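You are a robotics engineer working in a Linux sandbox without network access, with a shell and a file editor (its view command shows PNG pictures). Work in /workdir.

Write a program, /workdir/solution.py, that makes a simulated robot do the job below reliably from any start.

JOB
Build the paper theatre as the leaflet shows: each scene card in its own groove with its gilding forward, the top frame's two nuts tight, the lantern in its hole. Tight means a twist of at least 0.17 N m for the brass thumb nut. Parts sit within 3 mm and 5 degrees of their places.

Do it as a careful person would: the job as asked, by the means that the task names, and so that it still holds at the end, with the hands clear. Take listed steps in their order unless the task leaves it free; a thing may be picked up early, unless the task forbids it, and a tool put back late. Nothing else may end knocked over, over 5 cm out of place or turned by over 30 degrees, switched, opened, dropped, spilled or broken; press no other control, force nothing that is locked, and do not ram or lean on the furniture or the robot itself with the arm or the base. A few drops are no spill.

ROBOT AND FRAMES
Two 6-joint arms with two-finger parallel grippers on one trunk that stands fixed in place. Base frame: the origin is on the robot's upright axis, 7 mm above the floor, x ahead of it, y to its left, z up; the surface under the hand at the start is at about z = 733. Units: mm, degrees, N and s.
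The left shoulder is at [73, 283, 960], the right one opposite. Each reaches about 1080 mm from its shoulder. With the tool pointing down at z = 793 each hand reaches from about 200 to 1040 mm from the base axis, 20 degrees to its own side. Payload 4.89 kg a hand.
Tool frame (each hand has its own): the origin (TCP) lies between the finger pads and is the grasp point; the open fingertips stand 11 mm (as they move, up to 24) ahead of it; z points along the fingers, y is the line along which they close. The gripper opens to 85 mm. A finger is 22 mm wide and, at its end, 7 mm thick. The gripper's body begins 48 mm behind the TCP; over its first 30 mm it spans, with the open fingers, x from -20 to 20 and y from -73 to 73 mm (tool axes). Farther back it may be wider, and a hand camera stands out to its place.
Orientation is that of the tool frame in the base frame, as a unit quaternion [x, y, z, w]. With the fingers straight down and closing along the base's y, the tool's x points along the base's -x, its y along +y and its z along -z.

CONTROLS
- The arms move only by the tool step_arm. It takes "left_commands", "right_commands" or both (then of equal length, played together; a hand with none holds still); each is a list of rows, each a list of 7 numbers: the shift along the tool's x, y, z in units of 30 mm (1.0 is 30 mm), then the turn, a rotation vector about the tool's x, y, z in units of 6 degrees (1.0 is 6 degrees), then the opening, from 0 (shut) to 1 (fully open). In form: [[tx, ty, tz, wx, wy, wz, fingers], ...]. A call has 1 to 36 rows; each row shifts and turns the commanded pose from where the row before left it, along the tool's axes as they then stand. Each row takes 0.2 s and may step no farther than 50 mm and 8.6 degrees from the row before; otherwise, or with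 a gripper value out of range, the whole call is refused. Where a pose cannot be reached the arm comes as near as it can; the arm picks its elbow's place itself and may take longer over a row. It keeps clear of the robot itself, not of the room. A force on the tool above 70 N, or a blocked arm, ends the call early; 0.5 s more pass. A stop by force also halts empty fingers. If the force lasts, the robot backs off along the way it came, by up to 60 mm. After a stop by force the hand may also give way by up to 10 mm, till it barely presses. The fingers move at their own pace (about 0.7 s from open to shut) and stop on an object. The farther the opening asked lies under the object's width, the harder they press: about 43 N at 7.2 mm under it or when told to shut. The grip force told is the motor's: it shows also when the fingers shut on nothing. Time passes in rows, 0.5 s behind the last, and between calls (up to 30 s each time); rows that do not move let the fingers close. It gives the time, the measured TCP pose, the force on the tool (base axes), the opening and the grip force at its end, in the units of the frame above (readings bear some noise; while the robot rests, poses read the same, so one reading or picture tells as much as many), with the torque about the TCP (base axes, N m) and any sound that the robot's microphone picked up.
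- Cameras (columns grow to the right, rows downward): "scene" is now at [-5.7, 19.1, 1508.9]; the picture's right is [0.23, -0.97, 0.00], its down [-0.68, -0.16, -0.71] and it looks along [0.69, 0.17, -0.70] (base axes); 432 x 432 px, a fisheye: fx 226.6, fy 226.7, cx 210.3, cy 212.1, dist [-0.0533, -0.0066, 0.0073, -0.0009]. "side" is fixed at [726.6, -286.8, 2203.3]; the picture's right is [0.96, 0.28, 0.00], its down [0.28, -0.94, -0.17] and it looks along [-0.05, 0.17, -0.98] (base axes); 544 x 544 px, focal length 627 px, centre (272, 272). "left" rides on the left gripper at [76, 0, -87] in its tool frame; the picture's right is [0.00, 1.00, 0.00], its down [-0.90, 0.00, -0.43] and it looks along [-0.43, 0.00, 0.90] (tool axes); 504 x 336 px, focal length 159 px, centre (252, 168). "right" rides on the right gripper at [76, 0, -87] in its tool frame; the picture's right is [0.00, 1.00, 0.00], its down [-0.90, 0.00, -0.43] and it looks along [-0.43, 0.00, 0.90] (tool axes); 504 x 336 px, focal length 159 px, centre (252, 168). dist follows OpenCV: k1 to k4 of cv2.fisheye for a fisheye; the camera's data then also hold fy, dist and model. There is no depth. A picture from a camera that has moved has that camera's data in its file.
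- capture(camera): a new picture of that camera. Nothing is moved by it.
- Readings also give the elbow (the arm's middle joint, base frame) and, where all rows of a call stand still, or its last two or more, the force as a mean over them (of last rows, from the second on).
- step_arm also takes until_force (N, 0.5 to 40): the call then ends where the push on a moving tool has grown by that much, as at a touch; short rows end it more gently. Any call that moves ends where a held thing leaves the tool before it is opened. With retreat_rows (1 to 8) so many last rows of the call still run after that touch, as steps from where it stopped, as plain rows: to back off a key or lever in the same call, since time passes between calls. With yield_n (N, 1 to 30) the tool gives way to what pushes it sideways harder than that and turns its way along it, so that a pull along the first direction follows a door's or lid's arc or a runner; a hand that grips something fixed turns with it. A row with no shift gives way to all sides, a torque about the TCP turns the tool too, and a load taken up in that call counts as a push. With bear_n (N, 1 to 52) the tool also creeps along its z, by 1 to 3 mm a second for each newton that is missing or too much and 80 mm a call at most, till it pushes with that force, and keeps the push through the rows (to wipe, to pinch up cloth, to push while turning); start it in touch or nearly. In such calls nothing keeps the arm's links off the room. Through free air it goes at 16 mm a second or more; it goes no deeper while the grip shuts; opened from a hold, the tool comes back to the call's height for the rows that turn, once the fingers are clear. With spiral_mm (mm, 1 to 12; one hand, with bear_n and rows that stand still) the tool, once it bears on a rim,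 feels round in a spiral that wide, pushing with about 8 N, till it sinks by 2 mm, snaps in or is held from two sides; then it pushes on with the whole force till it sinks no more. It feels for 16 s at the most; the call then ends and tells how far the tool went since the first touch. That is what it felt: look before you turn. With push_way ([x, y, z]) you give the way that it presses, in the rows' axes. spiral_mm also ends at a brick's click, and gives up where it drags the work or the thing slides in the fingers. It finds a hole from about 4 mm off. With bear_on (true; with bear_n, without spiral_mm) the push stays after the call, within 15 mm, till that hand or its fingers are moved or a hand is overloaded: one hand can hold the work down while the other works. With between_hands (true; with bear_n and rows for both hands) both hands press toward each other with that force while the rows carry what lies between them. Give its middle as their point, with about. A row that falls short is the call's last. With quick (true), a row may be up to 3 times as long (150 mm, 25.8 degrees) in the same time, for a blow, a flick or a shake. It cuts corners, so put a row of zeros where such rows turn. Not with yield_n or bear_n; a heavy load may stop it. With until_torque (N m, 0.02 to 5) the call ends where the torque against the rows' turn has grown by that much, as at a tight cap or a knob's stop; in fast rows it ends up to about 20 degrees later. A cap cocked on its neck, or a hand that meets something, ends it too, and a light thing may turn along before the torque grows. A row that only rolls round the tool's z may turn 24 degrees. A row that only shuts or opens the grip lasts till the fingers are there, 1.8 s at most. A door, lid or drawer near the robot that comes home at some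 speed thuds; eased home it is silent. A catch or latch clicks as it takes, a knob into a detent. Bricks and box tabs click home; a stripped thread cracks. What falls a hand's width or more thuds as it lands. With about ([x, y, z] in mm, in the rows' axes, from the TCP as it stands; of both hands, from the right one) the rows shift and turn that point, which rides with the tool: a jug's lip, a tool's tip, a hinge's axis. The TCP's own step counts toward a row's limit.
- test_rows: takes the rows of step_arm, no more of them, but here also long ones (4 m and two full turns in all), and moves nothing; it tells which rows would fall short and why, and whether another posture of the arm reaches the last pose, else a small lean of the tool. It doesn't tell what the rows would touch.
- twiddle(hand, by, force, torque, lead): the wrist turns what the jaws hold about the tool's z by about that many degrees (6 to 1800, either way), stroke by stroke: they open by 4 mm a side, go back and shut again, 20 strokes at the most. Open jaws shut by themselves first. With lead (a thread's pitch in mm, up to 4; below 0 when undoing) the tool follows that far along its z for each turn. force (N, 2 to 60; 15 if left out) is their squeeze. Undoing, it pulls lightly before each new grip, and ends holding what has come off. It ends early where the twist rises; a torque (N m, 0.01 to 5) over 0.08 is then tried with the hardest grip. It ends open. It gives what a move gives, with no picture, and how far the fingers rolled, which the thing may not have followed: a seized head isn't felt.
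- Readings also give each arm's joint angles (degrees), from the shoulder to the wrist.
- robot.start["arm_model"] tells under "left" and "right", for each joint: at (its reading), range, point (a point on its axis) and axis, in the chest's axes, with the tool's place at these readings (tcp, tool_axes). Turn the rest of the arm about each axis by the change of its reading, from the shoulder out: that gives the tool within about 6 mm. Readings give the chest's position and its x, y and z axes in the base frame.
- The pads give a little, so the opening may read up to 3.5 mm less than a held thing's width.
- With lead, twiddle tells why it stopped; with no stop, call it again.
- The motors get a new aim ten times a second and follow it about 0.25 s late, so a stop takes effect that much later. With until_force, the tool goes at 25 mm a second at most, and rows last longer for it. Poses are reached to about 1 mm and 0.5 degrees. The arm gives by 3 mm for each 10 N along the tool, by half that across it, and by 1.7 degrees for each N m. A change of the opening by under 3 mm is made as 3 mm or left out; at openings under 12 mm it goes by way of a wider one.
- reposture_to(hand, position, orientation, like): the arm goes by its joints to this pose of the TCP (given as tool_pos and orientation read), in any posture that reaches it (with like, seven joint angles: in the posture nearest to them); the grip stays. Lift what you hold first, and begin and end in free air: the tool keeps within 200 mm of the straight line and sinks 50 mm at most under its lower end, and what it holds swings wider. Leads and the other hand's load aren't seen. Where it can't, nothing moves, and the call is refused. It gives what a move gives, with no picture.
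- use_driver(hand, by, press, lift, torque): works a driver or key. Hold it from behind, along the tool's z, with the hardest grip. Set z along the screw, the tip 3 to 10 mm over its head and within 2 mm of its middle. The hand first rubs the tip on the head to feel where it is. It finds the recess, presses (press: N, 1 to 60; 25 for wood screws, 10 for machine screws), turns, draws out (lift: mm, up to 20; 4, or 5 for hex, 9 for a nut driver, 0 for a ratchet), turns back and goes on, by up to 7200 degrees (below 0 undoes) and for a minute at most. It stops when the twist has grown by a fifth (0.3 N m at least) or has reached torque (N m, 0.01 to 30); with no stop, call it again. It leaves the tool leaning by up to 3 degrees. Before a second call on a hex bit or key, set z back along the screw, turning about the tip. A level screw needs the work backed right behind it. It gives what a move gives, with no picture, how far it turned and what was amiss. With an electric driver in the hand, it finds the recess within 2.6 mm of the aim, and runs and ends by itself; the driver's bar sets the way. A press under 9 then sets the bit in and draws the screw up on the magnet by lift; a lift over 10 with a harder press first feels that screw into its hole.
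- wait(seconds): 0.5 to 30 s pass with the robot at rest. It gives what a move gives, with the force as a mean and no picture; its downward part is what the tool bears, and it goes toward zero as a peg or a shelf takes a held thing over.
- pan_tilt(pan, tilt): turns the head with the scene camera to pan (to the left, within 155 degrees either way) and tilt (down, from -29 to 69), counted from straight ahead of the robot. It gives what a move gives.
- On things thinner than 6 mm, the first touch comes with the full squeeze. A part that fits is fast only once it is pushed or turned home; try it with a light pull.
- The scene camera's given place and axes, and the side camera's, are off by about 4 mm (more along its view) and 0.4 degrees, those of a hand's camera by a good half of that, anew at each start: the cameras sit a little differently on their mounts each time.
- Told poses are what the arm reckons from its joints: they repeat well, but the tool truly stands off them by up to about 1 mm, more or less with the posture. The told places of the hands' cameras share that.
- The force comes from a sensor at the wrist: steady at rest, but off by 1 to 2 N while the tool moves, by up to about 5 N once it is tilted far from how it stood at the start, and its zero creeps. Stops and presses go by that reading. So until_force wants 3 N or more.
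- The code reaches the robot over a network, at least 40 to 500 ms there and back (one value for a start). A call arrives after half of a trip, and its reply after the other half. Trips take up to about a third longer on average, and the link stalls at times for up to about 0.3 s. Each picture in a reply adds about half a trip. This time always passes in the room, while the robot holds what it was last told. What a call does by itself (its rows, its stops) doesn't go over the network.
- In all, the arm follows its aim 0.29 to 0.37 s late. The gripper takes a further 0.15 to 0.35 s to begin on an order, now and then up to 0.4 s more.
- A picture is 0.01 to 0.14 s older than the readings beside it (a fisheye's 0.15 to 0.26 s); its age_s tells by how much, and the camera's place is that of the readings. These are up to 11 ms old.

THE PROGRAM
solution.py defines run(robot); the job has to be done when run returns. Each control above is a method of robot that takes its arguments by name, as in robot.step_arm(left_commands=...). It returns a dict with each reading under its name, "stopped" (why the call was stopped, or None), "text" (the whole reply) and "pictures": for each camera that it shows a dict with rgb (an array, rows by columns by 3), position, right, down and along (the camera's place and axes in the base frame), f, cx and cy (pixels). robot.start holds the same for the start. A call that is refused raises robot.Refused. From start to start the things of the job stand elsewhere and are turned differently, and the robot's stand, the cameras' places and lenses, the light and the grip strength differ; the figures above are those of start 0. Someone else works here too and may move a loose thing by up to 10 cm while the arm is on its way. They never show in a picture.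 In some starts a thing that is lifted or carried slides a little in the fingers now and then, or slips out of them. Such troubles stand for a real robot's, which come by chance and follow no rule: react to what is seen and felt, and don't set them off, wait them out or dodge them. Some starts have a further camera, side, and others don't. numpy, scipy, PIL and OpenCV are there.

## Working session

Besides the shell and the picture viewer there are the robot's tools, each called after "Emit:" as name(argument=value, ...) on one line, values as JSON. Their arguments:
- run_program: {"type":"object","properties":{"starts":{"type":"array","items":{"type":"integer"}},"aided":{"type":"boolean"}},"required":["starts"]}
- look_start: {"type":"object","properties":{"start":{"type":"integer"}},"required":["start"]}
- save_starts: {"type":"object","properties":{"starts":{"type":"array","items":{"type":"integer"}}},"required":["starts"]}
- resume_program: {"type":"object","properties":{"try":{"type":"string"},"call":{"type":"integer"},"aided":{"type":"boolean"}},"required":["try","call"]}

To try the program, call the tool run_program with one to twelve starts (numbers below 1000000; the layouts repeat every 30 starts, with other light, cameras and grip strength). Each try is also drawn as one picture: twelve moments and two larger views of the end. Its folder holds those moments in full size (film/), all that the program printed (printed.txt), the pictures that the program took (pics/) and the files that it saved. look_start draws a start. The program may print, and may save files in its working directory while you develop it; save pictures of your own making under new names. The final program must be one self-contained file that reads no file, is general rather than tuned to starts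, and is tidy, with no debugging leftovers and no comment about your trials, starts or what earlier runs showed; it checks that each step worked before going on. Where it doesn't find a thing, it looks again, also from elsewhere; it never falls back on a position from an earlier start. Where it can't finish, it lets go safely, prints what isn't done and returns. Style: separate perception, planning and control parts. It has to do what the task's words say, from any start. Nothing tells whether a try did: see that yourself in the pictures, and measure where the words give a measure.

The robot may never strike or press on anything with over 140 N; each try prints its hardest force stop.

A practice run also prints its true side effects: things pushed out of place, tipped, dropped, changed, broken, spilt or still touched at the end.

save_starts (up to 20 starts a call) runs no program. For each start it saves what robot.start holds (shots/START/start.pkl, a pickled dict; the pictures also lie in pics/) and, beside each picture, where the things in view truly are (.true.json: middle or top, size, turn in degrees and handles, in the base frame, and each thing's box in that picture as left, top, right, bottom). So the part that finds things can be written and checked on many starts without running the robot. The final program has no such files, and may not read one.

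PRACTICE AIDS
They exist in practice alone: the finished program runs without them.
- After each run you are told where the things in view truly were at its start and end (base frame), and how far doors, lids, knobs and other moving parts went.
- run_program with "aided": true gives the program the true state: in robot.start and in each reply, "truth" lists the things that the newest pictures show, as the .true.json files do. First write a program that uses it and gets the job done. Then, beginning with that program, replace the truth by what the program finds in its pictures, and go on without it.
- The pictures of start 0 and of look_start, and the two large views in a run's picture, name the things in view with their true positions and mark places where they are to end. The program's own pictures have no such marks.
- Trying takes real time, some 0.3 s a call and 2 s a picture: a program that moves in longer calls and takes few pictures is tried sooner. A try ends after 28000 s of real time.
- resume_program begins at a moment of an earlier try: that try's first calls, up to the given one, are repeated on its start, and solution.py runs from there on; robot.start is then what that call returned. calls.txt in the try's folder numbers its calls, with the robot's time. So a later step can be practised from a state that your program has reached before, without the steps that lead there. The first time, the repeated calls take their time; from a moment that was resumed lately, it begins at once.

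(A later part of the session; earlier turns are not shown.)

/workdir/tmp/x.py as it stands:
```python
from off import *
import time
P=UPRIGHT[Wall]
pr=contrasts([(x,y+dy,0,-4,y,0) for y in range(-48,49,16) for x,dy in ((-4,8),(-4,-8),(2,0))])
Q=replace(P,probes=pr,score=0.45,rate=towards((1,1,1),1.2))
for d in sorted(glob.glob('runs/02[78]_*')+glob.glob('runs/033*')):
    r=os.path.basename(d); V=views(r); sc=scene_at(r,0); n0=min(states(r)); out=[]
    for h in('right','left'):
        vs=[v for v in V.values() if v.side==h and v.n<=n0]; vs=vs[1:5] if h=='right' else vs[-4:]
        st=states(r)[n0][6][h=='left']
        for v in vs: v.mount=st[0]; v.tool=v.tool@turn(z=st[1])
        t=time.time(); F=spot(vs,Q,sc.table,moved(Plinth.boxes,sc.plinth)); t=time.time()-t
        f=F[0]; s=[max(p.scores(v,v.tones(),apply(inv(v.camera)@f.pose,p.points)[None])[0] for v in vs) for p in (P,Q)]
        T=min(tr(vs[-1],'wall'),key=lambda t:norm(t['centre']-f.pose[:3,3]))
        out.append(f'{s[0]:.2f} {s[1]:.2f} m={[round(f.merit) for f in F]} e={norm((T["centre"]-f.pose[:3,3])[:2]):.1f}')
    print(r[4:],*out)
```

```bash
cd /workdir && cat mkres.py dev.py lg.sh sm.py; python3 mkres.py 033_start36 46 exp/x.py
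```

```text
# mkres.py RUN CALL body.py : builds solution.py that resumes with `job` restored and runs body (a def resumed(job))
import sys,pickle,glob,base64,subprocess
d=sorted(glob.glob(f'/workdir/runs/{sys.argv[1]}*'))[0]; n=int(sys.argv[2])
blob=pickle.load(open(d+'/states.pkl','rb'))[n]
open('/workdir/tmp/res.py','w').write(f"\n\nimport base64\n_BLOB=base64.b64decode({base64.b64encode(blob)!r})\n"+open(sys.argv[3]).read()+f"\ndef run(robot):\n    resumed(restore(robot,_BLOB,{n}))\n")
subprocess.run(['./build.sh','tmp/res.py'],check=True); print(d,pickle.loads(blob)[0])


# ---------------- development hooks (not part of the final program) ----------------
import pickle, time
np.set_printoptions(precision=2, suppress=True, linewidth=200)
_LOG = []; _REC = []; _N = [0]
def log(*a):
    _LOG.append(' '.join(str(np.round(x, 2)) if isinstance(x, (float, np.floating)) else str(x) for x in a))
_look = Arm.look
def _look2(self):
    v = _look(self); v.n = _N[0]
    _REC.append(dict(n=v.n, side=self.side, image=v.image.astype('u1'), focal=v.focal, centre=v.centre, tool=v.tool, mount=v.mount, opening=v.opening, grey=v.grey, truth=self.readings.get('truth')))
    return v
Arm.look = _look2
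_call = Arm.call
def _call2(self, control, **k):
    r = _call(self, control, **k); _N[0] += 1
    if control != 'capture':
        o = {a: b for a, b in k.items() if 'commands' not in a and a not in ('push_way', 'hand')}
        n = len(k.get(self.side + '_commands', []))
        log(f'#{_N[0]} t={r.get("time_s")} {self.side} {control} n={n} {o or ""} p={self.pose[:3,3]} w={self.opening} F={np.array(self.readings[self.side+"_wrist_force"])} M={np.array(self.readings[self.side+"_moment"])} G={self.readings[self.side+"_gripper_force"]}', str(r.get('stopped') or '').replace('the force on the tool changed by as much as was asked','TOUCH').split('; the commanded')[0][:200],
            ' | '.join(l for l in r['text'].split('\n') if not l.startswith(('time_s', 'left_', 'right_', 'chest', 'head pan', 'left joints', 'right joints', 'stopped'))))
    return r
Arm.call = _call2
_fit = fit_edges
_OV = {}; _Q = [0]
_spot = spot
def spot(views, pat, *a, **k):
    shape = pat.shape
    _Q[0] = 1
    try: F = _spot(views, pat, *a, **k)
    finally: _Q[0] = 0
    log('   spot', shape.__name__, [v.n for v in views], *[f'{f.pose[:2,3]} {f.merit:.0f};' for f in F]); return F
_spf = spot_fallen
def spot_fallen(views, pat, *a, **k):
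    _Q[0] = 1
    try: F = _spf(views, pat, *a, **k)
    finally: _Q[0] = 0
    log('   fallen', pat.shape.__name__, [v.n for v in views], *[f'{apply(f.pose,(0,0,pat.shape.boxes[0].pose[2,3]))} tilt {tilt_of(f.pose):.0f} {f.merit:.0f};' for f in F[:3]]); return F
def fit_edges(views, shape, place, sigma, reaches, blockers=(), start=None):
    f = _fit(views, shape, place, sigma, reaches, blockers, start)
    name = getattr(shape, '__name__', type(shape).__name__)
    if not _Q[0]: log(f'   fit {name} views={[getattr(v,"n",0) for v in views]} x={f.values} sd={f.spread} sup={f.support:.2f} n={f.count}')
    for v in ([] if _Q[0] else views):
        pose = place(f.values, v)
        pts, nn, found, _ = match_edges(v, shape, pose, 1.5, blockers)
        px = v.pixels(apply(inv(v.camera) @ pose, pts))
        _OV.setdefault(getattr(v, 'n', 0), {})[name + str(np.round(pose[:2, 3] / 12))] = (px, (px * nn).sum(1) - found)
    return f
_STATES = {}
def true(word):
    T = _REC[-1]['truth']; T = T['things'] if isinstance(T, dict) else T
    return [(t['centre'], t['yaw'], t['tilt']) for t in T if word in t['name']]
def snapshot(job, tag):
    _STATES[_N[0]] = pickle.dumps((tag, job.scene.plinth, [a.grey for a in job.arms], [(t.kind, t.pose, t.merit, t.colour) for t in job.scene.loose], [(t.kind, t.pose) for t in job.scene.built],
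        [(t.kind, t.pose) for t in job.scene.slots], [(a.mount, a.roll, a.asked_opening) for a in job.arms], {k: job.arms[0].robot.start.get(k) for k in ('arm_model', 'chest axes', 'chest position')}))
    log('STATE', _N[0], tag)
def restore(robot, blob, n):
    tag, plinth, grey, loose, built, racks, arms, start = pickle.loads(blob)
    robot.start.update(start); job = Job(robot); _N[0] = n
    job.scene = Scene(plinth, [Thing(*t) for t in loose], [Thing(*t) for t in built], [Thing(*t) for t in racks] if isinstance(racks, list) else [])
    if not isinstance(racks, list): job.scene.note_slots()
    for t in job.scene.loose:
        if t.colour is None and t.kind in CARDS: t.colour = np.array(CARDS[t.kind])
    for k, a in enumerate(job.arms): a.grey = grey[k] if isinstance(grey, list) else grey
    for a, (m, r, o) in zip(job.arms, arms): a.mount, a.roll, a.asked_opening = m, r, o
    return job
def _wrap(name):
    f = getattr(Job, name)
    def g(self, *a, **k):
        snapshot(self, (name, *a)); return f(self, *a, **k)
    setattr(Job, name, g)
for _n in ('fit_wall', 'fit_card', 'fit_frame', 'fit_nut', 'tighten_nuts', 'fit_lantern'): _wrap(_n)
_plan = plan_transfer
def plan_transfer(arms, scene, thing, *a, **k):
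    p = _plan(arms, scene, thing, *a, **k)
    log('PLAN', thing.kind + '-FALLEN' * bool(thing.fallen), six_of(inv(scene.plinth) @ thing.pose), *((p.arm.side, 'grasp', six_of(p.grasp)[:3], 'pick', heading(thing.pose @ p.grasp), 'put', heading(p.seat @ p.grasp), 'lean', tilt_of(p.grasp), p.merit) if p else ('NONE',)))
    return p
_insp = Scene.inspect
def _insp2(self, view, kind, seat, *a, **k):
    p = _insp(self, view, kind, seat, *a, **k); log('SEATED', kind, None if p is None else six_of(inv(seat) @ p)); return p
Scene.inspect = _insp2
_mih = measure_in_hand
def measure_in_hand(view, shape, held, *a, **k):
    p = _mih(view, shape, held, *a, **k); true = ''
    T = _REC[-1]['truth']; T = T['things'] if isinstance(T, dict) else T
    if T:
        mid = shape.boxes[0].pose[2, 3]; c = apply(view.tool @ held, (0, 0, mid)); t = min(T, key=lambda t: norm(t['centre'] - c))
        true = f"TRUE {t['name'].split()[-1]} off {(t['centre'] - c) @ view.tool[:3, :3]} tilt {t.get('tilt')} est {'' if p is None else apply(p, (0, 0, mid)) - apply(held, (0, 0, mid))}"
    log('INHAND', shape.__name__, view.n, None if p is None else six_of(p @ inv(held))[3:], true); return p
_conf = Scene.confirm
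def _conf2(self, view, thing):
    r = _conf(self, view, thing)
    if not r: log('GONE', thing.kind, view.n)
    return r
Scene.confirm = _conf2
_ft = Job.feel_top
def _ft2(self, arm, seat):
    r = _ft(self, arm, seat); log('FELT', r); return r
Job.feel_top = _ft2
def _tinit(self, *a):
    import traceback; Exception.__init__(self, *a); log('TROUBLE' if type(self) is Trouble else 'SLIPPED', a, [f'{f.name}:{f.lineno}' for f in traceback.extract_stack()[-5:-1]])
Trouble.__init__ = _tinit
_sd = Job.set_down
def _sd2(self, *a):
    log('SETDOWN'); return _sd(self, *a)
Job.set_down = _sd2
_tk = Job.take
def _tk2(*a):
    log('TAKE'); return _tk(*a)
Job.take = _tk2
_lu = Job.line_up
def _lu2(self, *a):
    g = _lu(self, *a); log('LINEUP', g[:3, 3]); return g
Job.line_up = _lu2
_DROP = {}
_play = Arm.play
def _play2(self, rows, **o):
    k = self.hold and self.hold.thing.kind
    if k in _DROP and not o and any(any(r[:6]) for r in rows):
        if _DROP[k] < len(rows):
            n = _DROP.pop(k); rows = [list(r) for r in rows[:n + 3]]
            rows += [[0] * 7 for _ in range(n + 3 - len(rows))]
            for r in rows[n:]: r[6] = (self.hold.grip.width + 4) / 85
            h, self.hold = self.hold, None
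            _play(self, rows); self.hold = h; log('INJECTED', k, n)
            raise Slipped('injected')
        _DROP[k] -= len(rows)
    return _play(self, rows, **o)
Arm.play = _play2
_co = Job.close_on
def _co2(thing, plan, goal):
    T = _REC[-1]['truth']; T = T['things'] if isinstance(T, dict) else T
    if T:
        c = apply(thing.pose, (0, 0, thing.shape.boxes[0].pose[2, 3])); t = min(T, key=lambda t: norm(t['centre'] - c))
        log('AIM', thing.kind, 'fallen' * bool(thing.fallen), c - t['centre'], round(np.degrees(np.arccos(min(1, thing.pose[2, 2])))), t['tilt'], t['name'])
    r = _co(thing, plan, goal)
    if not r: log('MISSED', thing.kind)
    return r
Job.close_on = staticmethod(_co2)
_run = run
def run(robot):
    t0 = time.process_time()
    try:
        _run(robot)
    except Exception as e:
        import traceback; log('TROUBLE', repr(e), [f'{f.name}:{f.lineno}' for f in traceback.extract_tb(e.__traceback__)]); print('FAILED', repr(e))
    finally:
        log('cpu', time.process_time() - t0)
        open('log.txt', 'w').write('\n'.join(_LOG) + '\n')
        for r in _REC: r['jpg'] = cv2.imencode('.png', r.pop('image'))[1]
        pickle.dump((_REC, _OV), open('views.pkl', 'wb')); pickle.dump(_STATES, open('states.pkl', 'wb'))
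#!/bin/bash
# key lines of a run's log
grep -E "^(STATE|INJECTED|AIM|MISSED|GONE|PLAN|SETDOWN|TROUBLE|SLIPPED|SEATED|INHAND|FELT)|   fallen|   spot|thud" /workdir/runs/$1*/log.txt | grep -vE "injected|${2:-zzzz}" | sed -E 's/ +/ /g; s/(\.[0-9])[0-9]/\1/g; s/step_arm.*G=//' | cut -c1-170
# sm.py RUNGLOB : one-line-per-part summary
import sys,glob,re
for d in sorted(glob.glob(f'/workdir/runs/{sys.argv[1]}*')):
    L=open(d+'/log.txt').read().split('\n'); out=[]; cur=None
    for l in L:
        if l.startswith('STATE'): cur=dict(tag=re.sub(r"[(),']|fit_|card ",'',l.split(' ',2)[2])+'@'+l.split()[1],plans=0,inh=0,odd=[]); out.append(cur)
        elif cur is None: continue
        elif l.startswith('PLAN'):
            cur['plans']+=1
            if 'NONE' in l: cur['odd'].append('noplan')
        elif l.startswith('LINEUP'): cur['inh']+=1
        elif l.startswith('TAKE'): cur['takes']=cur.get('takes',0)+1; cur['odd']+=['retake']*(cur['takes']>cur['plans'])
        elif l.startswith('SETDOWN'): cur['odd'].append('SETDOWN')
        elif l.startswith('INHAND'):
            if ' None' in l.split('TRUE')[0]: cur['odd'].append('inhand?'+l.split()[2])
        elif l.startswith('GONE'): cur['odd'].append('gone'+l.split()[2])
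        elif l.startswith('SEATED') and 'None' in l: cur['odd'].append('unseated')
        elif l.startswith('#') and re.search('thud|sound|left the tool|leaves|slip|crack|blocked',l): cur['odd'].append('EVENT'+l.split()[0])
    print(d.split('/')[-1],' '.join(f"[{c['tag']} p{c['plans']} h{c['inh']} {' '.join(c['odd'])}]" for c in out if c['plans']>1 or c['odd'] or c['inh']>1),'|',out[-1]['tag'] if out else '',[l for l in L if re.match('TROUBLE',l)], L[-2])
/workdir/runs/033_start36 ('fit_wall', -1)
```

Emit:
resume_program(try="033_start36", call=46, aided=true)

```text
start 36: the program ran to its end; ended at 380 s after 110 calls; force stops 0; side effects: none; picture: runs/038_start36/film.png
truly, at the start (base frame, mm): grooved wall middle [607.0, 175.0, 801.0], turned -175.0 degrees; grooved wall middle [608.0, -297.0, 801.0], turned -175.0 degrees; sky scene card middle [559.0, -301.0, 796.0], turned -85.0 degrees; hill scene card middle [519.0, 167.0, 796.0], turned -85.0 degrees; town scene card middle [440.0, 160.0, 796.0], turned -85.0 degrees; forest scene card middle [520.0, -305.0, 796.0], turned -85.0 degrees; fence scene card middle [558.0, 170.0, 796.0], turned -85.0 degrees; curtain scene card middle [482.0, -308.0, 796.0], turned -85.0 degrees; arch scene card middle [478.0, 163.0, 796.0], turned -85.0 degrees; top frame middle [722.0, -293.0, 752.0], turned -76.0 degrees; toy street lantern middle [561.0, -422.0, 787.0], turned -85.0 degrees; brass thumb nut middle [625.0, 350.0, 755.0], turned -24.0 degrees; brass thumb nut middle [756.0, -9.0, 755.0], turned -42.0 degrees; theatre plinth middle [590.0, -63.0, 812.0], turned -85.0 degrees; leaflet middle [923.0, -11.0, 881.0], turned -78.0 degrees; fibre paste jar lid middle [953.0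, 491.0, 810.0], turned -81.0 degrees
truly, at the end (base frame, mm): grooved wall middle [599.0, 7.0, 806.0], turned -85.0 degrees; grooved wall middle [587.0, -306.0, 805.0], turned -175.0 degrees; sky scene card middle [558.0, -301.0, 796.0], turned -85.0 degrees; hill scene card middle [519.0, 167.0, 796.0], turned -85.0 degrees; town scene card middle [440.0, 160.0, 796.0], turned -85.0 degrees; forest scene card middle [520.0, -305.0, 796.0], turned -85.0 degrees; fence scene card middle [558.0, 170.0, 796.0], turned -85.0 degrees; curtain scene card middle [482.0, -308.0, 796.0], turned -85.0 degrees; arch scene card middle [478.0, 163.0, 796.0], turned -85.0 degrees; top frame middle [722.0, -293.0, 752.0], turned -76.0 degrees; toy street lantern middle [561.0, -422.0, 787.0], turned -85.0 degrees; brass thumb nut middle [625.0, 350.0, 755.0], turned -24.0 degrees; brass thumb nut middle [756.0, -9.0, 755.0], turned -42.0 degrees; theatre plinth middle [590.0, -63.0, 812.0], turned -85.0 degrees; leaflet middle [923.0, -11.0, 881.0], turned -78.0 degrees
FAILED Trouble('the part could not be put in')
```

```bash
cd /workdir && ./lg.sh 038 'NONE|spot'
```

```text
PLAN wall [ -2.3 -234.6 82.9 0.0 -0.6 0.1 ] right grasp [-0. 28. -5.3] pick -84.9 put -89.9 lean 0.0 3.0
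AIM wall [ 0.2 -0.2 -0.5] 0 0 grooved wall
INJECTED wall [([599.0, 7.0, 806.0], -85.0, 0), ([587.0, -305.0, 805.0], -175.0, 33)]
STATE 60 ('fit_wall', -1)
 fallen Wall [63, 65, 67] [ 587.1 -305.2 804.3] tilt 32 427; [ 587.0 -305.2 804.3] tilt 32 425; [ 587.0 -305.2 804.3] tilt 32 425;
 fallen Wall [75, 77, 79] [ 586.3 -305.9 804.5] tilt 31 332; [ 586.3 -305.9 804.5] tilt 31 330;
 fallen Wall [87, 89, 91] [ 586.2 -305.6 804.6] tilt 31 340; [ 586.2 -305.7 804.6] tilt 31 336;
 fallen Wall [99, 101, 103] [ 586.3 -305.9 804.5] tilt 31 304; [ 586.3 -305.8 804.5] tilt 31 304;
 fallen Wall [111, 113, 115] [ 586.5 -305.7 804.5] tilt 32 372; [ 586.5 -305.8 804.5] tilt 32 368;
 fallen Wall [123, 125, 127] [ 586.6 -306.1 804.5 ] tilt 32 314; [ 586.6 -306.0 804.4] tilt 32 310;
 fallen Wall [135, 137, 139] [ 586.2 -306.0 804.7] tilt 31 362; [ 586.2 -306.0 804.7] tilt 31 356; [ 586.2 -306.0 804.7] tilt 31 356;
 fallen Wall [147, 149, 151] [ 586.5 -306.3 804.3] tilt 31 360; [ 586.5 -306.3 804.2] tilt 31 358; [ 586.5 -306.3 804.2] tilt 31 354;
TROUBLE ('the part could not be put in',) ['<lambda>:1880', 'g:1954', 'fit_wall:1773', 'fit:1769']
TROUBLE Trouble('the part could not be put in') ['run:2028', 'run:1883', 'resumed:1880', 'series:1878', '<lambda>:1880', 'g:1954', 'fit_wall:1773', 'fit:1769']
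```

```bash
cd /workdir && cat src/30_vision.py
```

```text
# ======================================================================================
# Perception: pictures, edge fitting and searching
# ======================================================================================


@dataclass
class View:
    """A hand camera's picture, with the tool's pose and opening at that moment."""
    image: np.ndarray
    focal: float
    centre: np.ndarray
    tool: np.ndarray
    mount: np.ndarray
    opening: float
    grey: np.ndarray  # the plinth's log colour as this camera shows it

    @property
    def camera(self):
        return self.tool @ self.mount

    def pixels(self, in_camera):
        return self.centre + self.focal * in_camera[..., :2] / np.maximum(in_camera[..., 2:], 1e-3)

    def sample(self, pixels):
        pixels = np.clip(pixels, -1e4, 1e4).astype(np.float32)
        return cv2.remap(self.image, pixels[..., 0], pixels[..., 1], cv2.INTER_CUBIC,
                         borderMode=cv2.BORDER_REPLICATE)

    def shows(self, points, blockers=(), fingers=True):
        """Which points of the base frame are in the picture and not hidden."""
        in_camera = apply(inv(self.camera), points)
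        pixels = self.pixels(in_camera)
        seen = (in_camera[..., 2] > 5) & (pixels > 3).all(-1)
        seen &= (pixels < np.array(self.image.shape[1::-1]) - 4).all(-1)
        if fingers:
            blockers = [*blockers, *(box.grown(1.5).moved(self.tool)
                                     for box in finger_boxes(self.opening))]
        for box in blockers:
            seen[seen] = ~box.hides(self.camera[:3, 3], points[seen])
        return seen

    def tones(self, blockers=()):
        """The picture's log colours against the plinth's; NaN where the hand or a blocker shows."""
        tones = np.log(cv2.GaussianBlur(self.image, (0, 0), 0.7) + 12) - np.float32(self.grey)
        for box in [*blockers, *moved(finger_boxes(self.opening), self.tool)]:
            points = apply(inv(self.camera), box.surface(20))
            pixels = np.clip(self.pixels(points[points[:, 2] > 5]), -5000, 5000)
            if len(pixels) > 2:
                cv2.fillConvexPoly(tones, cv2.convexHull(pixels.astype(np.int32)), (np.nan,) * 3)
        return tones

    def tones_at(self, tones, in_camera):
        pixels = np.clip(self.pixels(in_camera), -1e4, 1e4).astype(np.float32)
        return cv2.remap(tones, pixels, None, cv2.INTER_LINEAR, borderValue=(np.nan,) * 3)


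def strongest_edges(view, pixels, normals, bright, reach):
    """Offset along each normal and strength of the best edge within reach pixels."""
    at = np.arange(-reach - 1.5, reach + 1.6, 0.25)
    along = normals[:, None, ::-1] * [1, -1]
    middle = pixels[:, None] + at[:, None] * normals[:, None]
    profile = sum(view.sample(middle + k * along) for k in (-1, 0, 1)) / 3
    slope, at = profile[:, 4:] - profile[:, :-4], at[2:-2]
    strength = norm(slope, axis=2) * (slope.sum(2) * bright[:, None] >= 0)
    peak = np.zeros(strength.shape, bool)
    peak[:, 3:-3] = (strength[:, 3:-3] >= strength[:, 2:-4]) & (strength[:, 3:-3] > strength[:, 4:-2])
    merit = peak * np.sqrt(strength) * np.exp(-0.5 * (at / reach) ** 2)
    rows, best = np.arange(len(pixels)), np.clip(merit.argmax(1), 3, len(at) - 4)
    a, b, c = (strength[rows, best + k] for k in (-2, 0, 2))
    offset = at[best] + 0.5 * np.clip(0.5 * (a - c) / np.minimum(a - 2 * b + c, -1e-6), -1, 1)
    return offset, b * peak[rows, best]


@dataclass
class Fit:
    values: np.ndarray  # the unknowns
    spread: np.ndarray  # their standard deviations
    support: float  # the share of visible edge samples that found their edge
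    count: int  # the number of those samples
    pose: np.ndarray = None

    @property
    def merit(self):
        """Samples that found their edge less those that did not."""
        return self.count * (2 - 1 / max(self.support, 1e-3))


def fit_edges(views, shape, place, sigma, reaches, blockers=(), start=None):
    """Find the unknowns for which the shape's edges lie on those of the pictures.
    place(values, view) is the shape's pose; sigma says how far from 0 the unknowns may be."""
    sigma = np.asarray(sigma, float)
    values = np.zeros(len(sigma)) if start is None else np.array(start, float)
    for reach in reaches:
        matches = [match_edges(view, shape, place(values, view), reach, blockers) for view in views]
        visible = sum(match[-1] for match in matches)

        def misses(trial):
            return np.concatenate([
                (view.pixels(apply(inv(view.camera) @ place(trial, view), points)) * normals).sum(1)
                - found for view, (points, normals, found, _) in zip(views, matches)])

        for _ in range(4):
            miss = misses(values)
            slopes = np.stack([(misses(values + 0.01 * step) - miss) / 0.01
                               for step in np.eye(len(sigma))], 1)
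            scale = max(0.3, reach / 4)
            weights = 1 / (1 + (miss / scale) ** 2) / (2 * scale) ** 2
            stiffness = slopes.T @ (slopes * weights[:, None]) + np.diag(sigma ** -2)
            values = values - np.linalg.solve(stiffness, slopes.T @ (weights * miss) + values / sigma ** 2)
    count = int((np.abs(misses(values)) < getattr(shape, "leeway", 0.6)).sum())
    return Fit(values, np.sqrt(np.diag(inv(stiffness))), count / max(visible, 1), count)


def match_edges(view, shape, pose, reach, blockers):
    """The shape's visible edge samples that have an edge near them in the picture: points,
    picture normals, the found edges' places along those, and the number of visible samples."""
    eye = apply(inv(pose), view.camera[:3, 3])
    edges = shape.edges(eye)
    own = [box.grown(-0.3).moved(pose) for box in getattr(shape, "solid", shape.boxes)]
    edges = edges[view.shows(apply(pose, edges[:, :3]), [*own, *blockers], shape is not OpenHand)]
    to_camera = inv(view.camera) @ pose
    pixels = view.pixels(apply(to_camera, edges[:, :3]))
    ahead = view.pixels(apply(to_camera, edges[:, :3] + edges[:, 3:6])) - pixels
    usable = norm(ahead, axis=1) > 0.05
    edges, pixels, normals = edges[usable], pixels[usable], unit(ahead[usable])[:, ::-1] * [1, -1]
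    if not len(edges):
        return edges[:, :3], normals, np.zeros(0), 0
    offset, strength = strongest_edges(view, pixels, normals, edges[:, 6], reach)
    found = strength > 5
    return edges[found, :3], normals[found], ((pixels * normals).sum(1) + offset)[found], len(edges)


def align(views, shape, guess, sigma, reaches=(4, 2.5, 1.5, 1.5), blockers=(), pivot=(0, 0, 0)):
    """Refine a shape's pose. sigma bounds its shifts and turns in its own axes, about the pivot."""
    def place(values, _=None):
        return guess @ shift(*pivot) @ nudge(values) @ inv(shift(*pivot))

    fit = fit_edges(views, shape, place, sigma, reaches, blockers)
    fit.pose = place(fit.values)
    return fit


def calibrate_mount(views):
    """The camera's true place on the gripper, from the open gripper's own outline."""
    def place(values, view):
        return view.camera @ inv(CAMERA_MOUNT @ nudge(values))

    best = None
    for start in np.vstack([np.zeros(3), 4 * np.eye(3), -4 * np.eye(3)]):
        fit = fit_edges(views, OpenHand, place, (4, 4, 4, 0.4, 0.4, 0.4), (10, 6, 3, 1.5, 1.5),
                        start=np.r_[start, 0, 0, 0])
        if best is None or fit.support > best.support:
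            best = fit
        if best.support > 0.8:
            break
    if best.support < 0.5:
        raise Trouble("the hand camera does not show the gripper clearly")
    return CAMERA_MOUNT @ nudge(best.values)


def calibrate_roll(views, plinth):
    """How far the gripper is rolled against its readings, and the plinth's pose, from views
    of the plinth taken some way apart."""
    def place(values, view):
        unroll = view.tool @ turn(z=-values[6]) @ inv(view.tool)
        return unroll @ plinth @ nudge(values[:6])

    fit = fit_edges(views, Plinth, place, (5, 5, 8, 0.1, 0.1, 2, 0.5), (5, 3, 2, 1.5, 1.5))
    if fit.support < 0.5:
        raise Trouble("the plinth is not where it seemed to be")
    return fit.values[6], plinth @ nudge(fit.values[:6])


def contrasts(pairs, weight=1.0):
    """Probes: two points whose colours are compared, and a weight."""
    pairs = np.reshape(pairs, (-1, 6))
    return np.c_[pairs, np.full(len(pairs), weight)]


def across(edges, inside, outside, weight=1.0):
    """Probes across edge samples, from their left (as seen from above) to their right."""
    left = np.cross([0, 0, 1], edges[:, 3:6])
    return contrasts(np.c_[edges[:, :3] + inside * left, edges[:, :3] - outside * left], weight)


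def outline(corners, spacing):
    return np.vstack([line((*a, 0), (*b, 0), spacing, 10)
                      for a, b in zip(corners, corners[1:] + corners[:1])])


def colour_gap(a, b, lightness_weight):
    """How unlike two log colours are; their hue counts for more than their lightness."""
    miss = a - np.float32(b)
    lightness = miss.mean(-1)
    return np.sqrt(np.maximum((miss ** 2).sum(-1) - (3 - lightness_weight ** 2) * lightness ** 2, 0))


def towards(colour, full):
    """Rates two log colours by how far the first goes beyond the second in one direction."""
    return lambda first, second: np.clip((first - second) @ np.float32(colour) / full, -1, 1)


def unlike(full):
    return lambda first, second: np.minimum(norm(first - second, axis=-1) / full, 1)


def painted(colour, tolerance):
    """Rates two log colours by how well the first, and not the second, matches this one."""
    def match(tones):
        return np.exp(-(colour_gap(tones, colour, 0.3) / tolerance) ** 2)

    return lambda first, second: match(first) - 0.7 * match(second)


def postures(heights, yaws=(0,), pitches=(0,), pivot=0.0):
    """A shape's poses over a point of the table; pivot is the z of its own point that is there."""
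    return [shift(z=height) @ turn(z=yaw) @ turn(y=pitch) @ shift(z=-pivot)
            for height, yaw, pitch in itertools.product(heights, yaws, pitches)]


@dataclass
class Pattern:
    """How a shape is told from its surroundings."""
    shape: type
    postures: list
    probes: np.ndarray
    rate: object
    step: float  # of the search
    score: float  # the least score of the probes
    play: tuple  # how far the shape may be from where the probes fit best
    merit: float  # the least merit of its edge fit
    racked: bool = False  # whether a rack hides its foot
    sweep: float = 1.4  # how far the search reaches, in heights of the camera

    def cover(self, table):
        return [slab(0, RACK_HEIGHT).moved(table)] * self.racked

    @property
    def points(self):
        return self.probes[:, :6].reshape(-1, 3)

    def scores(self, view, tones, in_camera):
        """A score for each set of the probes' points, given in the camera's frame."""
        seen, weights = view.tones_at(tones, in_camera), self.probes[:, 6]
        return np.nan_to_num(self.rate(seen[:, ::2], seen[:, 1::2])) @ weights / weights.clip(0).sum()


UPRIGHT = {pattern.shape: pattern for pattern in (
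    Pattern(Plinth, postures([PLINTH_HEIGHT], range(-30, 31, 4)),
            across(outline(rectangle(86, 100), 25), 7, 7),
            towards((-1, -1, -1), 0.9), 6, 0.4, (6, 6, 20, 0.1, 0.1, 3), 60),
    Pattern(Leaflet, postures([0], range(-30, 31, 3)),
            np.vstack([across(line((0, 210, 0), (0, -210, 0), 28, 10), 7, 9),
                       across(Leaflet.edges(None)[::8], 7, 9)]),
            towards((1, 1, 1), 0.9), 7, 0.25, (6, 8, 1, 0.1, 2, 2), 20),
    Pattern(Wall, postures([RACK_FLOOR + WALL_HEIGHT]),
            contrasts([(x, y + dy, 0, -4, y, 0) for y in GROOVES for x, dy in ((-4, 8), (-4, -8), (2, 0))]),
            towards((1, 1, 1), 1.8), 2, 0.4, (3, 3, 2, 0.3, 1.5, 1.5), 160, racked=True),
    Pattern(Card, postures([RACK_FLOOR + CARD_HEIGHT]),
            np.vstack([contrasts([(0, y, 0, x, y, 0) for y in range(-60, 61, 20) for x in (4.5, -4.5)]),
                       contrasts([(0, s * 63, 0, 0, s * 71, 0) for s in (1, -1)], 4),
                       contrasts([(0, y - 21, 0, 0, y, 0) for y in range(-42, 64, 21)], -2)]),
            unlike(0.45), 1.5, 0.25, (2, 4, 0.7, 0.2, 2.5, 0.5), 30, racked=True),
    Pattern(Frame, postures([FRAME_THICKNESS], range(-90, 90, 6)),
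            np.vstack([across(outline(rectangle(66, 99), 28), 7, 7),
                       across(outline(rectangle(49, 56)[::-1], 28), 7, 7)]),
            towards((1, 1, 1), 0.9), 6, 0.3, (6, 6, 2, 0.2, 0.2, 5), 60),
    Pattern(Nut, postures([NUT_HEIGHT]),
            np.vstack([across(circle(0, 0, 0, 12.5, 10), 4.5, 8), across(circle(0, 0, 0, 8, 5), 0, -8)]),
            towards((0.3, 1, -1), 0.35), 2.5, 0.5, (3, 3, 1, 0.1, 0.1, 0.1), 25),
    Pattern(Lantern, postures([RACK_FLOOR + LANTERN_HEIGHT]),
            np.vstack([across(circle(0, 0, z, LANTERN_RADIUS, 8), 4, 4) for z in (-7, -60)]),
            towards((-1, 0, 1), 0.2), 2, 0.7, (2, 2, 1, 1, 1, 0.1), 30))}
ROW_PLAY = 0.6  # how far a card may stand aside from where it is expected in its rack


def fallen_pattern(kind):
    """How a part is told that leans, lies on its side, or lies on something else."""
    pattern = replace(UPRIGHT[SHAPES[kind]], play=(6, 6, 6, 8, 8, 8), racked=False, sweep=0.8)
    on_top = PLINTH_HEIGHT + FRAME_TOP
    if kind == "frame":
        return replace(pattern, postures=postures([18, 35, on_top + 5], range(-90, 90, 6)))
    if kind == "nut":
        return replace(pattern, postures=postures(np.array([RACK_HEIGHT, on_top]) + NUT_HEIGHT),
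                       play=(3, 3, 5, 0.1, 0.1, 0.1))
    if kind == "wall":
        probes = np.vstack([
            across(line((7, -62, 0), (7, 62, 0), 16, 6), 3, 3),
            contrasts([(-4, y, 0, -4, y + 8, 0) for y in GROOVES], 2),
            contrasts([(3, y, 0, 3, y + 8, 0) for y in GROOVES], -1.5),
            contrasts([(7, s * 59, z, 7, s * 65, z) for s in (1, -1) for z in range(0, -91, -15)], 1.5)])
        return replace(pattern, probes=probes, rate=unlike(0.4), play=(4, 9, 3, 2, 4, 3),
                       postures=postures([RACK_HEIGHT - 3], (-5, 0, 5), range(-40, 1, 10), -WALL_HEIGHT))
    if kind == "lantern":
        yaws = range(0, 360, 12)
        probes = contrasts([(0, s * inner, z, 0, s * outer, z) for s in (1, -1) for z, inner, outer in
                            ((-11, 4, 9), (-17, 3, 8), (-27, 0, 5), (-42, 0, 5), (-57, 3, 10))]
                           + [(-6, 0, -10, -6, 0, -5), (-5, 0, -18, -5, 0, -24)])
        colours = 2 * (2 * [GLASS] + 3 * [PEWTER]) + 2 * [GLASS]
        return replace(pattern, probes=probes, rate=painted(colours, 0.16), step=3, score=0.3, play=(5, 3, 4, 6, 30, 0.1),
                       postures=postures([LANTERN_RADIUS, RACK_HEIGHT + LANTERN_RADIUS], yaws, [90], -33)
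                       + postures([RACK_HEIGHT], yaws, (64, 116), -33))
    ring = across(outline(rectangle(CARD_HEIGHT / 2, CARD_WIDTH / 2, CARD_HEIGHT / 2), 22), 5, 6)
    return replace(pattern, probes=contrasts(apply(turn(y=90), ring[:, :6].reshape(-1, 3))),
                   rate=painted(CARDS[kind], 0.3), step=4, score=0.25, merit=100,
                   postures=postures([RACK_HEIGHT], (-10, 0, 10), (-103, -90, -45, -25, 25, 45, 90, 103),
                                     -CARD_HEIGHT))


def search(view, pattern, table, blockers, count, rows=()):
    """The poses near the camera at which a pattern's probes fit best. If points are given as
    rows, only the lines through them along the table's x are searched."""
    above = shift(z=pattern.postures[0][2, 3])
    eye = apply(inv(table @ above), view.camera[:3, 3])
    span = np.arange(-pattern.sweep * eye[2], pattern.sweep * eye[2], pattern.step)
    lines = apply(inv(table), rows)[:, 1] if len(rows) else eye[1] + span
    cells = np.stack(np.meshgrid(eye[0] + span, lines, [0.0]), -1).reshape(-1, 3)
    cells = cells[view.shows(apply(table @ above, cells), fingers=False)]
    to_camera, tones = inv(view.camera) @ table, view.tones(blockers)
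    offsets = (cells @ to_camera[:3, :3].T).astype(np.float32)
    scores = np.zeros((len(pattern.postures), len(cells)))
    for score, posture in zip(scores, pattern.postures):
        points = apply(to_camera @ posture, pattern.points).astype(np.float32)
        for first in range(0, len(cells), 8000):
            some = slice(first, first + 8000)
            score[some] = pattern.scores(view, tones, offsets[some, None] + points)
    best, found = scores.max(0), []
    while len(found) < count and best.max(initial=0) > pattern.score:
        i = best.argmax()
        found.append(table @ shift(*cells[i]) @ pattern.postures[scores[:, i].argmax()])
        best[(np.abs(cells - cells[i])[:, :2] < (6 * pattern.step, 15 * pattern.step)).all(1)] = -1
    return found


def spot(views, pattern, table, blockers=(), count=3, rows=()):
    """Fits of the things on the table that match a pattern, the most convincing first.
    Each guess from one view has to hold up in all of them."""
    shape, fits = pattern.shape, []
    hiding, play = [*blockers, *pattern.cover(table)], list(pattern.play)
    if len(rows):
        play[1] = ROW_PLAY
    for view in views:
        for guess in search(view, pattern, table, blockers, count, rows):
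            first = align([view], shape, guess, play, (5, 3, 2), hiding)
            if first.support > 0.45:
                fits.append(align(views, shape, first.pose, play, (3, 2, 1.5), hiding))
    distinct = []
    for fit in sorted(fits, key=lambda fit: -fit.merit):
        taken = [box for other in distinct for box in moved(shape.boxes, other.pose)]
        if fit.merit > pattern.merit and all(box.distance(fit.pose[:3, 3]) > 15 for box in taken):
            distinct.append(fit)
    return [max((align(views, shape, fit.pose @ shift(aside), play, (2, 1.5, 1.5), hiding)
                 for aside in (0, 2.5, -2.5)),  # a thin part's one edge is easily taken for the other
                key=lambda fit: fit.merit) for fit in distinct]


def climb(views, pattern, guess):
    """The best score of a pattern in all views at once near a guess, and the pose that has it."""
    tones, middle = [view.tones() for view in views], pattern.points.mean(0)

    def cost(nudges):
        back = Rotation.from_rotvec(-nudges[3:].T, degrees=True).as_matrix()
        points = apply(guess, (pattern.points - middle) @ back + nudges[:3].T[:, None] + middle)
        return -np.mean([pattern.scores(view, seen, apply(inv(view.camera), points))
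                         for view, seen in zip(views, tones)], 0)

    best = differential_evolution(cost, np.outer(pattern.play, (-2, 2)), maxiter=80, popsize=25, tol=0.001,
                                  seed=0, polish=False, updating="deferred", vectorized=True)
    return -best.fun, guess @ shift(*middle) @ nudge(best.x) @ shift(*-middle)


def spot_fallen(views, pattern, table, blockers):
    """Fits of a part that has fallen, the most convincing first. Its colours lead, as its
    edges mingle with those of what it lies on."""
    found = [climb(views, pattern, guess)
             for view in views for guess in search(view, pattern, table, (), 3)]
    least = max([0.6, *(score - 0.15 for score, _ in found)])
    fits = [align(views, pattern.shape, pose, pattern.play, (2, 2, 1.5, 1.5), blockers)
            for score, pose in found if score > least]
    return sorted((fit for fit in fits if fit.merit > pattern.merit), key=lambda fit: -fit.merit)


def colour_at(views, points):
    """The median log colour of some points of the base frame."""
    tones = np.vstack([view.tones_at(view.tones(), apply(inv(view.camera), points)[None])[0]
                       for view in views])
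    tones = tones[np.isfinite(tones[:, 0])]
    return np.median(tones, 0) if len(tones) else np.zeros(3)


def name_cards(colours, names):
    """Match cards by their colours with these names; gives (number of the card, name)."""
    distances = colour_gap(np.reshape(colours, (-1, 1, 3)), [CARDS[name] for name in names], 0.5)
    pairs = zip(*linear_sum_assignment(np.minimum(distances, 0.3) ** 2))
    return [(card, names[name]) for card, name in pairs if distances[card, name] < 0.3]


# ======================================================================================
# Perception: what is where
# ======================================================================================

LOST, GLIMPSED = 0, 1  # the merits of things that have to be looked at again


def toppled_card(pose, dropped):
    """A card's outline fits both ways round and up. It topples about its foot, so it keeps
    its left side, and its foot stays nearer to where it was dropped."""
    if pose[:3, 1] @ dropped[:3, 1] < 0:
        pose = pose @ turn(z=180)
    other = pose @ shift(z=-CARD_HEIGHT) @ turn(y=180)
    if tilt_of(pose) < 60:
        return max(pose, other, key=lambda top: top[2, 3])
    return max(pose, other, key=lambda top: norm((top - dropped)[:2, 3]))


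@dataclass(eq=False)
class Thing:
    kind: str
    pose: np.ndarray
    merit: float = LOST  # of its sighting
    colour: np.ndarray = None  # a card's, as in CARDS
    fallen: tuple = ()  # if it does not stand upright: the views that show it so

    @property
    def shape(self):
        return SHAPES[self.kind]

    @property
    def boxes(self):
        return moved(self.shape.boxes, self.pose)

    @property
    def stance(self):
        """The pose that a hand has to go by."""
        return self.pose if self.fallen else level(self.pose)


@dataclass
class Scene:
    plinth: np.ndarray
    loose: list = field(default_factory=list)  # things where they were last seen
    built: list = field(default_factory=list)  # parts in the theatre, in the plinth's frame
    slots: list = field(default_factory=list)  # parts as they first stood in their racks

    @property
    def table(self):
        return raised(self.plinth, -PLINTH_HEIGHT)

    @property
    def theatre(self):
        return Group([(Plinth, np.eye(4)), *((part.shape, part.pose) for part in self.built)])

    @property
    def racks(self):
        rack = Box.spanning((-24, 24), (-70, 70), (0, RACK_HEIGHT))
        return [rack.moved(raised(slot.pose, self.table[2, 3] - slot.pose[2, 3]))
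                for slot in self.slots if slot.shape in (Wall, Card)]

    def known(self, kind, near=np.eye(4)):
        """The loose things of a kind, the nearest to a pose first."""
        return sorted((thing for thing in self.loose if thing.kind == kind),
                      key=lambda thing: gap_between(thing.pose, near)[0])

    def resting_place(self, thing):
        """Where a thing can be put back: in its rack, or else where it was picked up."""
        places = [slot.pose for slot in self.slots if slot.kind == thing.kind] or [thing.stance]
        return min(places, key=lambda place: gap_between(place, thing.pose)[0])

    def doubt(self, thing):
        """Keep a thing that was missed, dropped or set down as one to be looked for again,
        like those beside it, which it may have pushed."""
        if thing not in self.loose:
            self.loose.append(thing)
        for other in self.loose:
            if gap_between(other.pose, thing.pose)[0] < 55:
                other.merit = LOST

    def loose_boxes(self, but=()):
        return [box for thing in self.loose if thing not in but for box in thing.boxes]

    def boxes(self, but=()):
        return moved(self.theatre.boxes, self.plinth) + self.loose_boxes(but)

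    def note(self, views, shape, rows=()):
        """Add the upright things of this shape that the views show; keep the best sightings."""
        old = [thing for thing in self.loose if thing.shape is shape]
        wanted = [kind for kind in KIT if SHAPES[kind] is shape]
        for part in self.built:
            if part.shape is shape:
                wanted.remove(part.kind)
        new, count = [], max(3, len(wanted))
        for fit in spot(views, UPRIGHT[shape], self.table, self.boxes(but=old), count, rows):
            thing = Thing(wanted[0], fit.pose, fit.merit)
            if shape is Card:
                thing.colour = colour_at(views, apply(fit.pose, line((0, -60, 0), (0, 60, 0), 6)[:, :3]))
                if fit.spread[1] > 0.4 or fit.merit < 40 * len(views):
                    thing.merit = GLIMPSED
            new.append(thing)
        kept = []
        for thing in sorted(new + old, key=lambda thing: -thing.merit):
            if all(gap_between(thing.pose, other.pose)[0] > 15 for other in kept):
                kept.append(thing)
        if shape is Card:
            kept = self.named(kept, wanted)
        self.loose = [thing for thing in self.loose if thing not in old] + kept[:len(wanted)]

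    @staticmethod
    def named(cards, names):
        """Those of the cards that the names fit; the better seen cards choose first."""
        named = []
        for _, group in itertools.groupby(cards, lambda card: min(card.merit, GLIMPSED + 1)):
            group, left = list(group), [name for name in names if all(card.kind != name for card in named)]
            for number, name in name_cards([card.colour for card in group], left) if left else ():
                group[number].kind = name
                named.append(group[number])
        return named

    def note_fallen(self, views, kind, dropped):
        """Add a thing that was dropped at a pose and does not stand upright now, unless an
        upright sighting is about as convincing."""
        blockers = self.boxes(but=self.known(kind))
        for fit in spot_fallen(views, fallen_pattern(kind), self.table, blockers):
            pose = toppled_card(fit.pose, dropped) if kind in CARDS else fit.pose
            rivals = self.known(kind, pose)
            if rivals and gap_between(rivals[0].pose, pose)[0] > 40:
                rivals.sort(key=lambda thing: thing.merit)
            if not rivals or fit.merit > 1.2 * rivals[0].merit:
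                self.loose = [thing for thing in self.loose if thing not in rivals[:1]]
                self.loose.append(Thing(kind, pose, fit.merit, CARDS.get(kind), tuple(views)))

    def note_slots(self):
        """Remember where walls, cards and the lantern stand in their racks."""
        for thing in self.loose:
            standing = thing.shape in (Wall, Card, Lantern) and thing.merit > GLIMPSED and not thing.fallen
            if standing and all(gap_between(slot.pose, thing.pose)[0] > 20 for slot in self.slots):
                self.slots.append(Thing(thing.kind, level(thing.pose)))

    def confirm(self, view, thing):
        """Refine a loose thing's pose from close by; False if it is not there."""
        blockers, pattern = self.boxes(but=[thing]), UPRIGHT[thing.shape]
        if thing.fallen:
            play = fallen_pattern(thing.kind).play
            pose = align([view, *thing.fallen], thing.shape, thing.pose, play, (3, 2, 1.5), blockers).pose
            fit = align([view], thing.shape, pose, np.minimum(play, 0.5), (2, 1.5), blockers)
        else:
            aside = ROW_PLAY if thing.shape is Card else 3  # a card is seen edge-on
            fit = align([view], thing.shape, thing.pose, np.minimum(pattern.play, (3, aside, 0.7, 1, 1, 2)),
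                        blockers=blockers + pattern.cover(self.table))
        if fit.support < (0.5 if thing.fallen else 0.65) or fit.count < 15:
            return False
        thing.pose = fit.pose
        return True

    def update_plinth(self, view, blockers=()):
        fit = align([view], self.theatre, self.plinth, (2, 2, 2, 0.05, 0.05, 0.5), (3, 2, 1.5, 1.5),
                    [*blockers, *self.loose_boxes()])
        if fit.support > 0.55 and fit.count > 40:
            self.plinth = level(fit.pose)
        elif fit.support < 0.4 and fit.count > 100 * fit.support:
            raise Trouble("the theatre is not where it stood")

    def inspect(self, view, kind, seat):
        """A part's pose on the plinth, if the view shows it at or near its seat; else None."""
        shape = SHAPES[kind]
        self.update_plinth(view, moved(shape.boxes, self.plinth @ seat))
        floor = Box.spanning((-86, 86), (-100, 100), (0, 2))  # edges down there are the plinth's
        blockers = moved([*self.theatre.solid, floor], self.plinth)
        lifts = (0,) if shape in (Nut, Lantern) else (0, 6, 12)  # a small part's height is not seen
        fit = max((align([view], shape, raised(self.plinth @ seat, lift), (1, 1, 1.5, 0.5, 0.5, 0.7),
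                         (3, 2, 1.5, 1.5), blockers) for lift in lifts), key=lambda fit: fit.merit)
        return inv(self.plinth) @ fit.pose if fit.support > 0.55 and fit.count > 10 else None


def measure_in_hand(view, shape, held, slides):
    """A part's pose in the tool frame, starting from how it was picked up; None if not seen."""
    pivot = shift(z=held[2, 3] + 5)

    def fit_from(aside, sunk):
        def place(values, _=None):
            return view.tool @ shift(aside, 0, sunk) @ pivot @ nudge(values) @ inv(pivot) @ held

        rough = fit_edges([view], shape, place, np.maximum(slides, 0.001), (9, 6, 4, 2.5))
        fit = fit_edges([view], shape, place, np.maximum(slides, 0.3), (2, 1.5, 1.5), start=rough.values)
        return replace(fit, pose=inv(view.tool) @ place(fit.values))

    best = max((fit_from(0, sunk) for sunk in (0, 4)), key=lambda fit: fit.merit)
    if best.support < 0.8:
        slid = [fit_from(aside, sunk) for aside in (0, 6, -6, 12, -12) for sunk in (-7, 0, 7, 14, 21)]
        best = max([best, *(fit for fit in slid if fit.support > best.support + 0.15)],
                   key=lambda fit: fit.merit)
    return best.pose if best.support > 0.6 else None
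```

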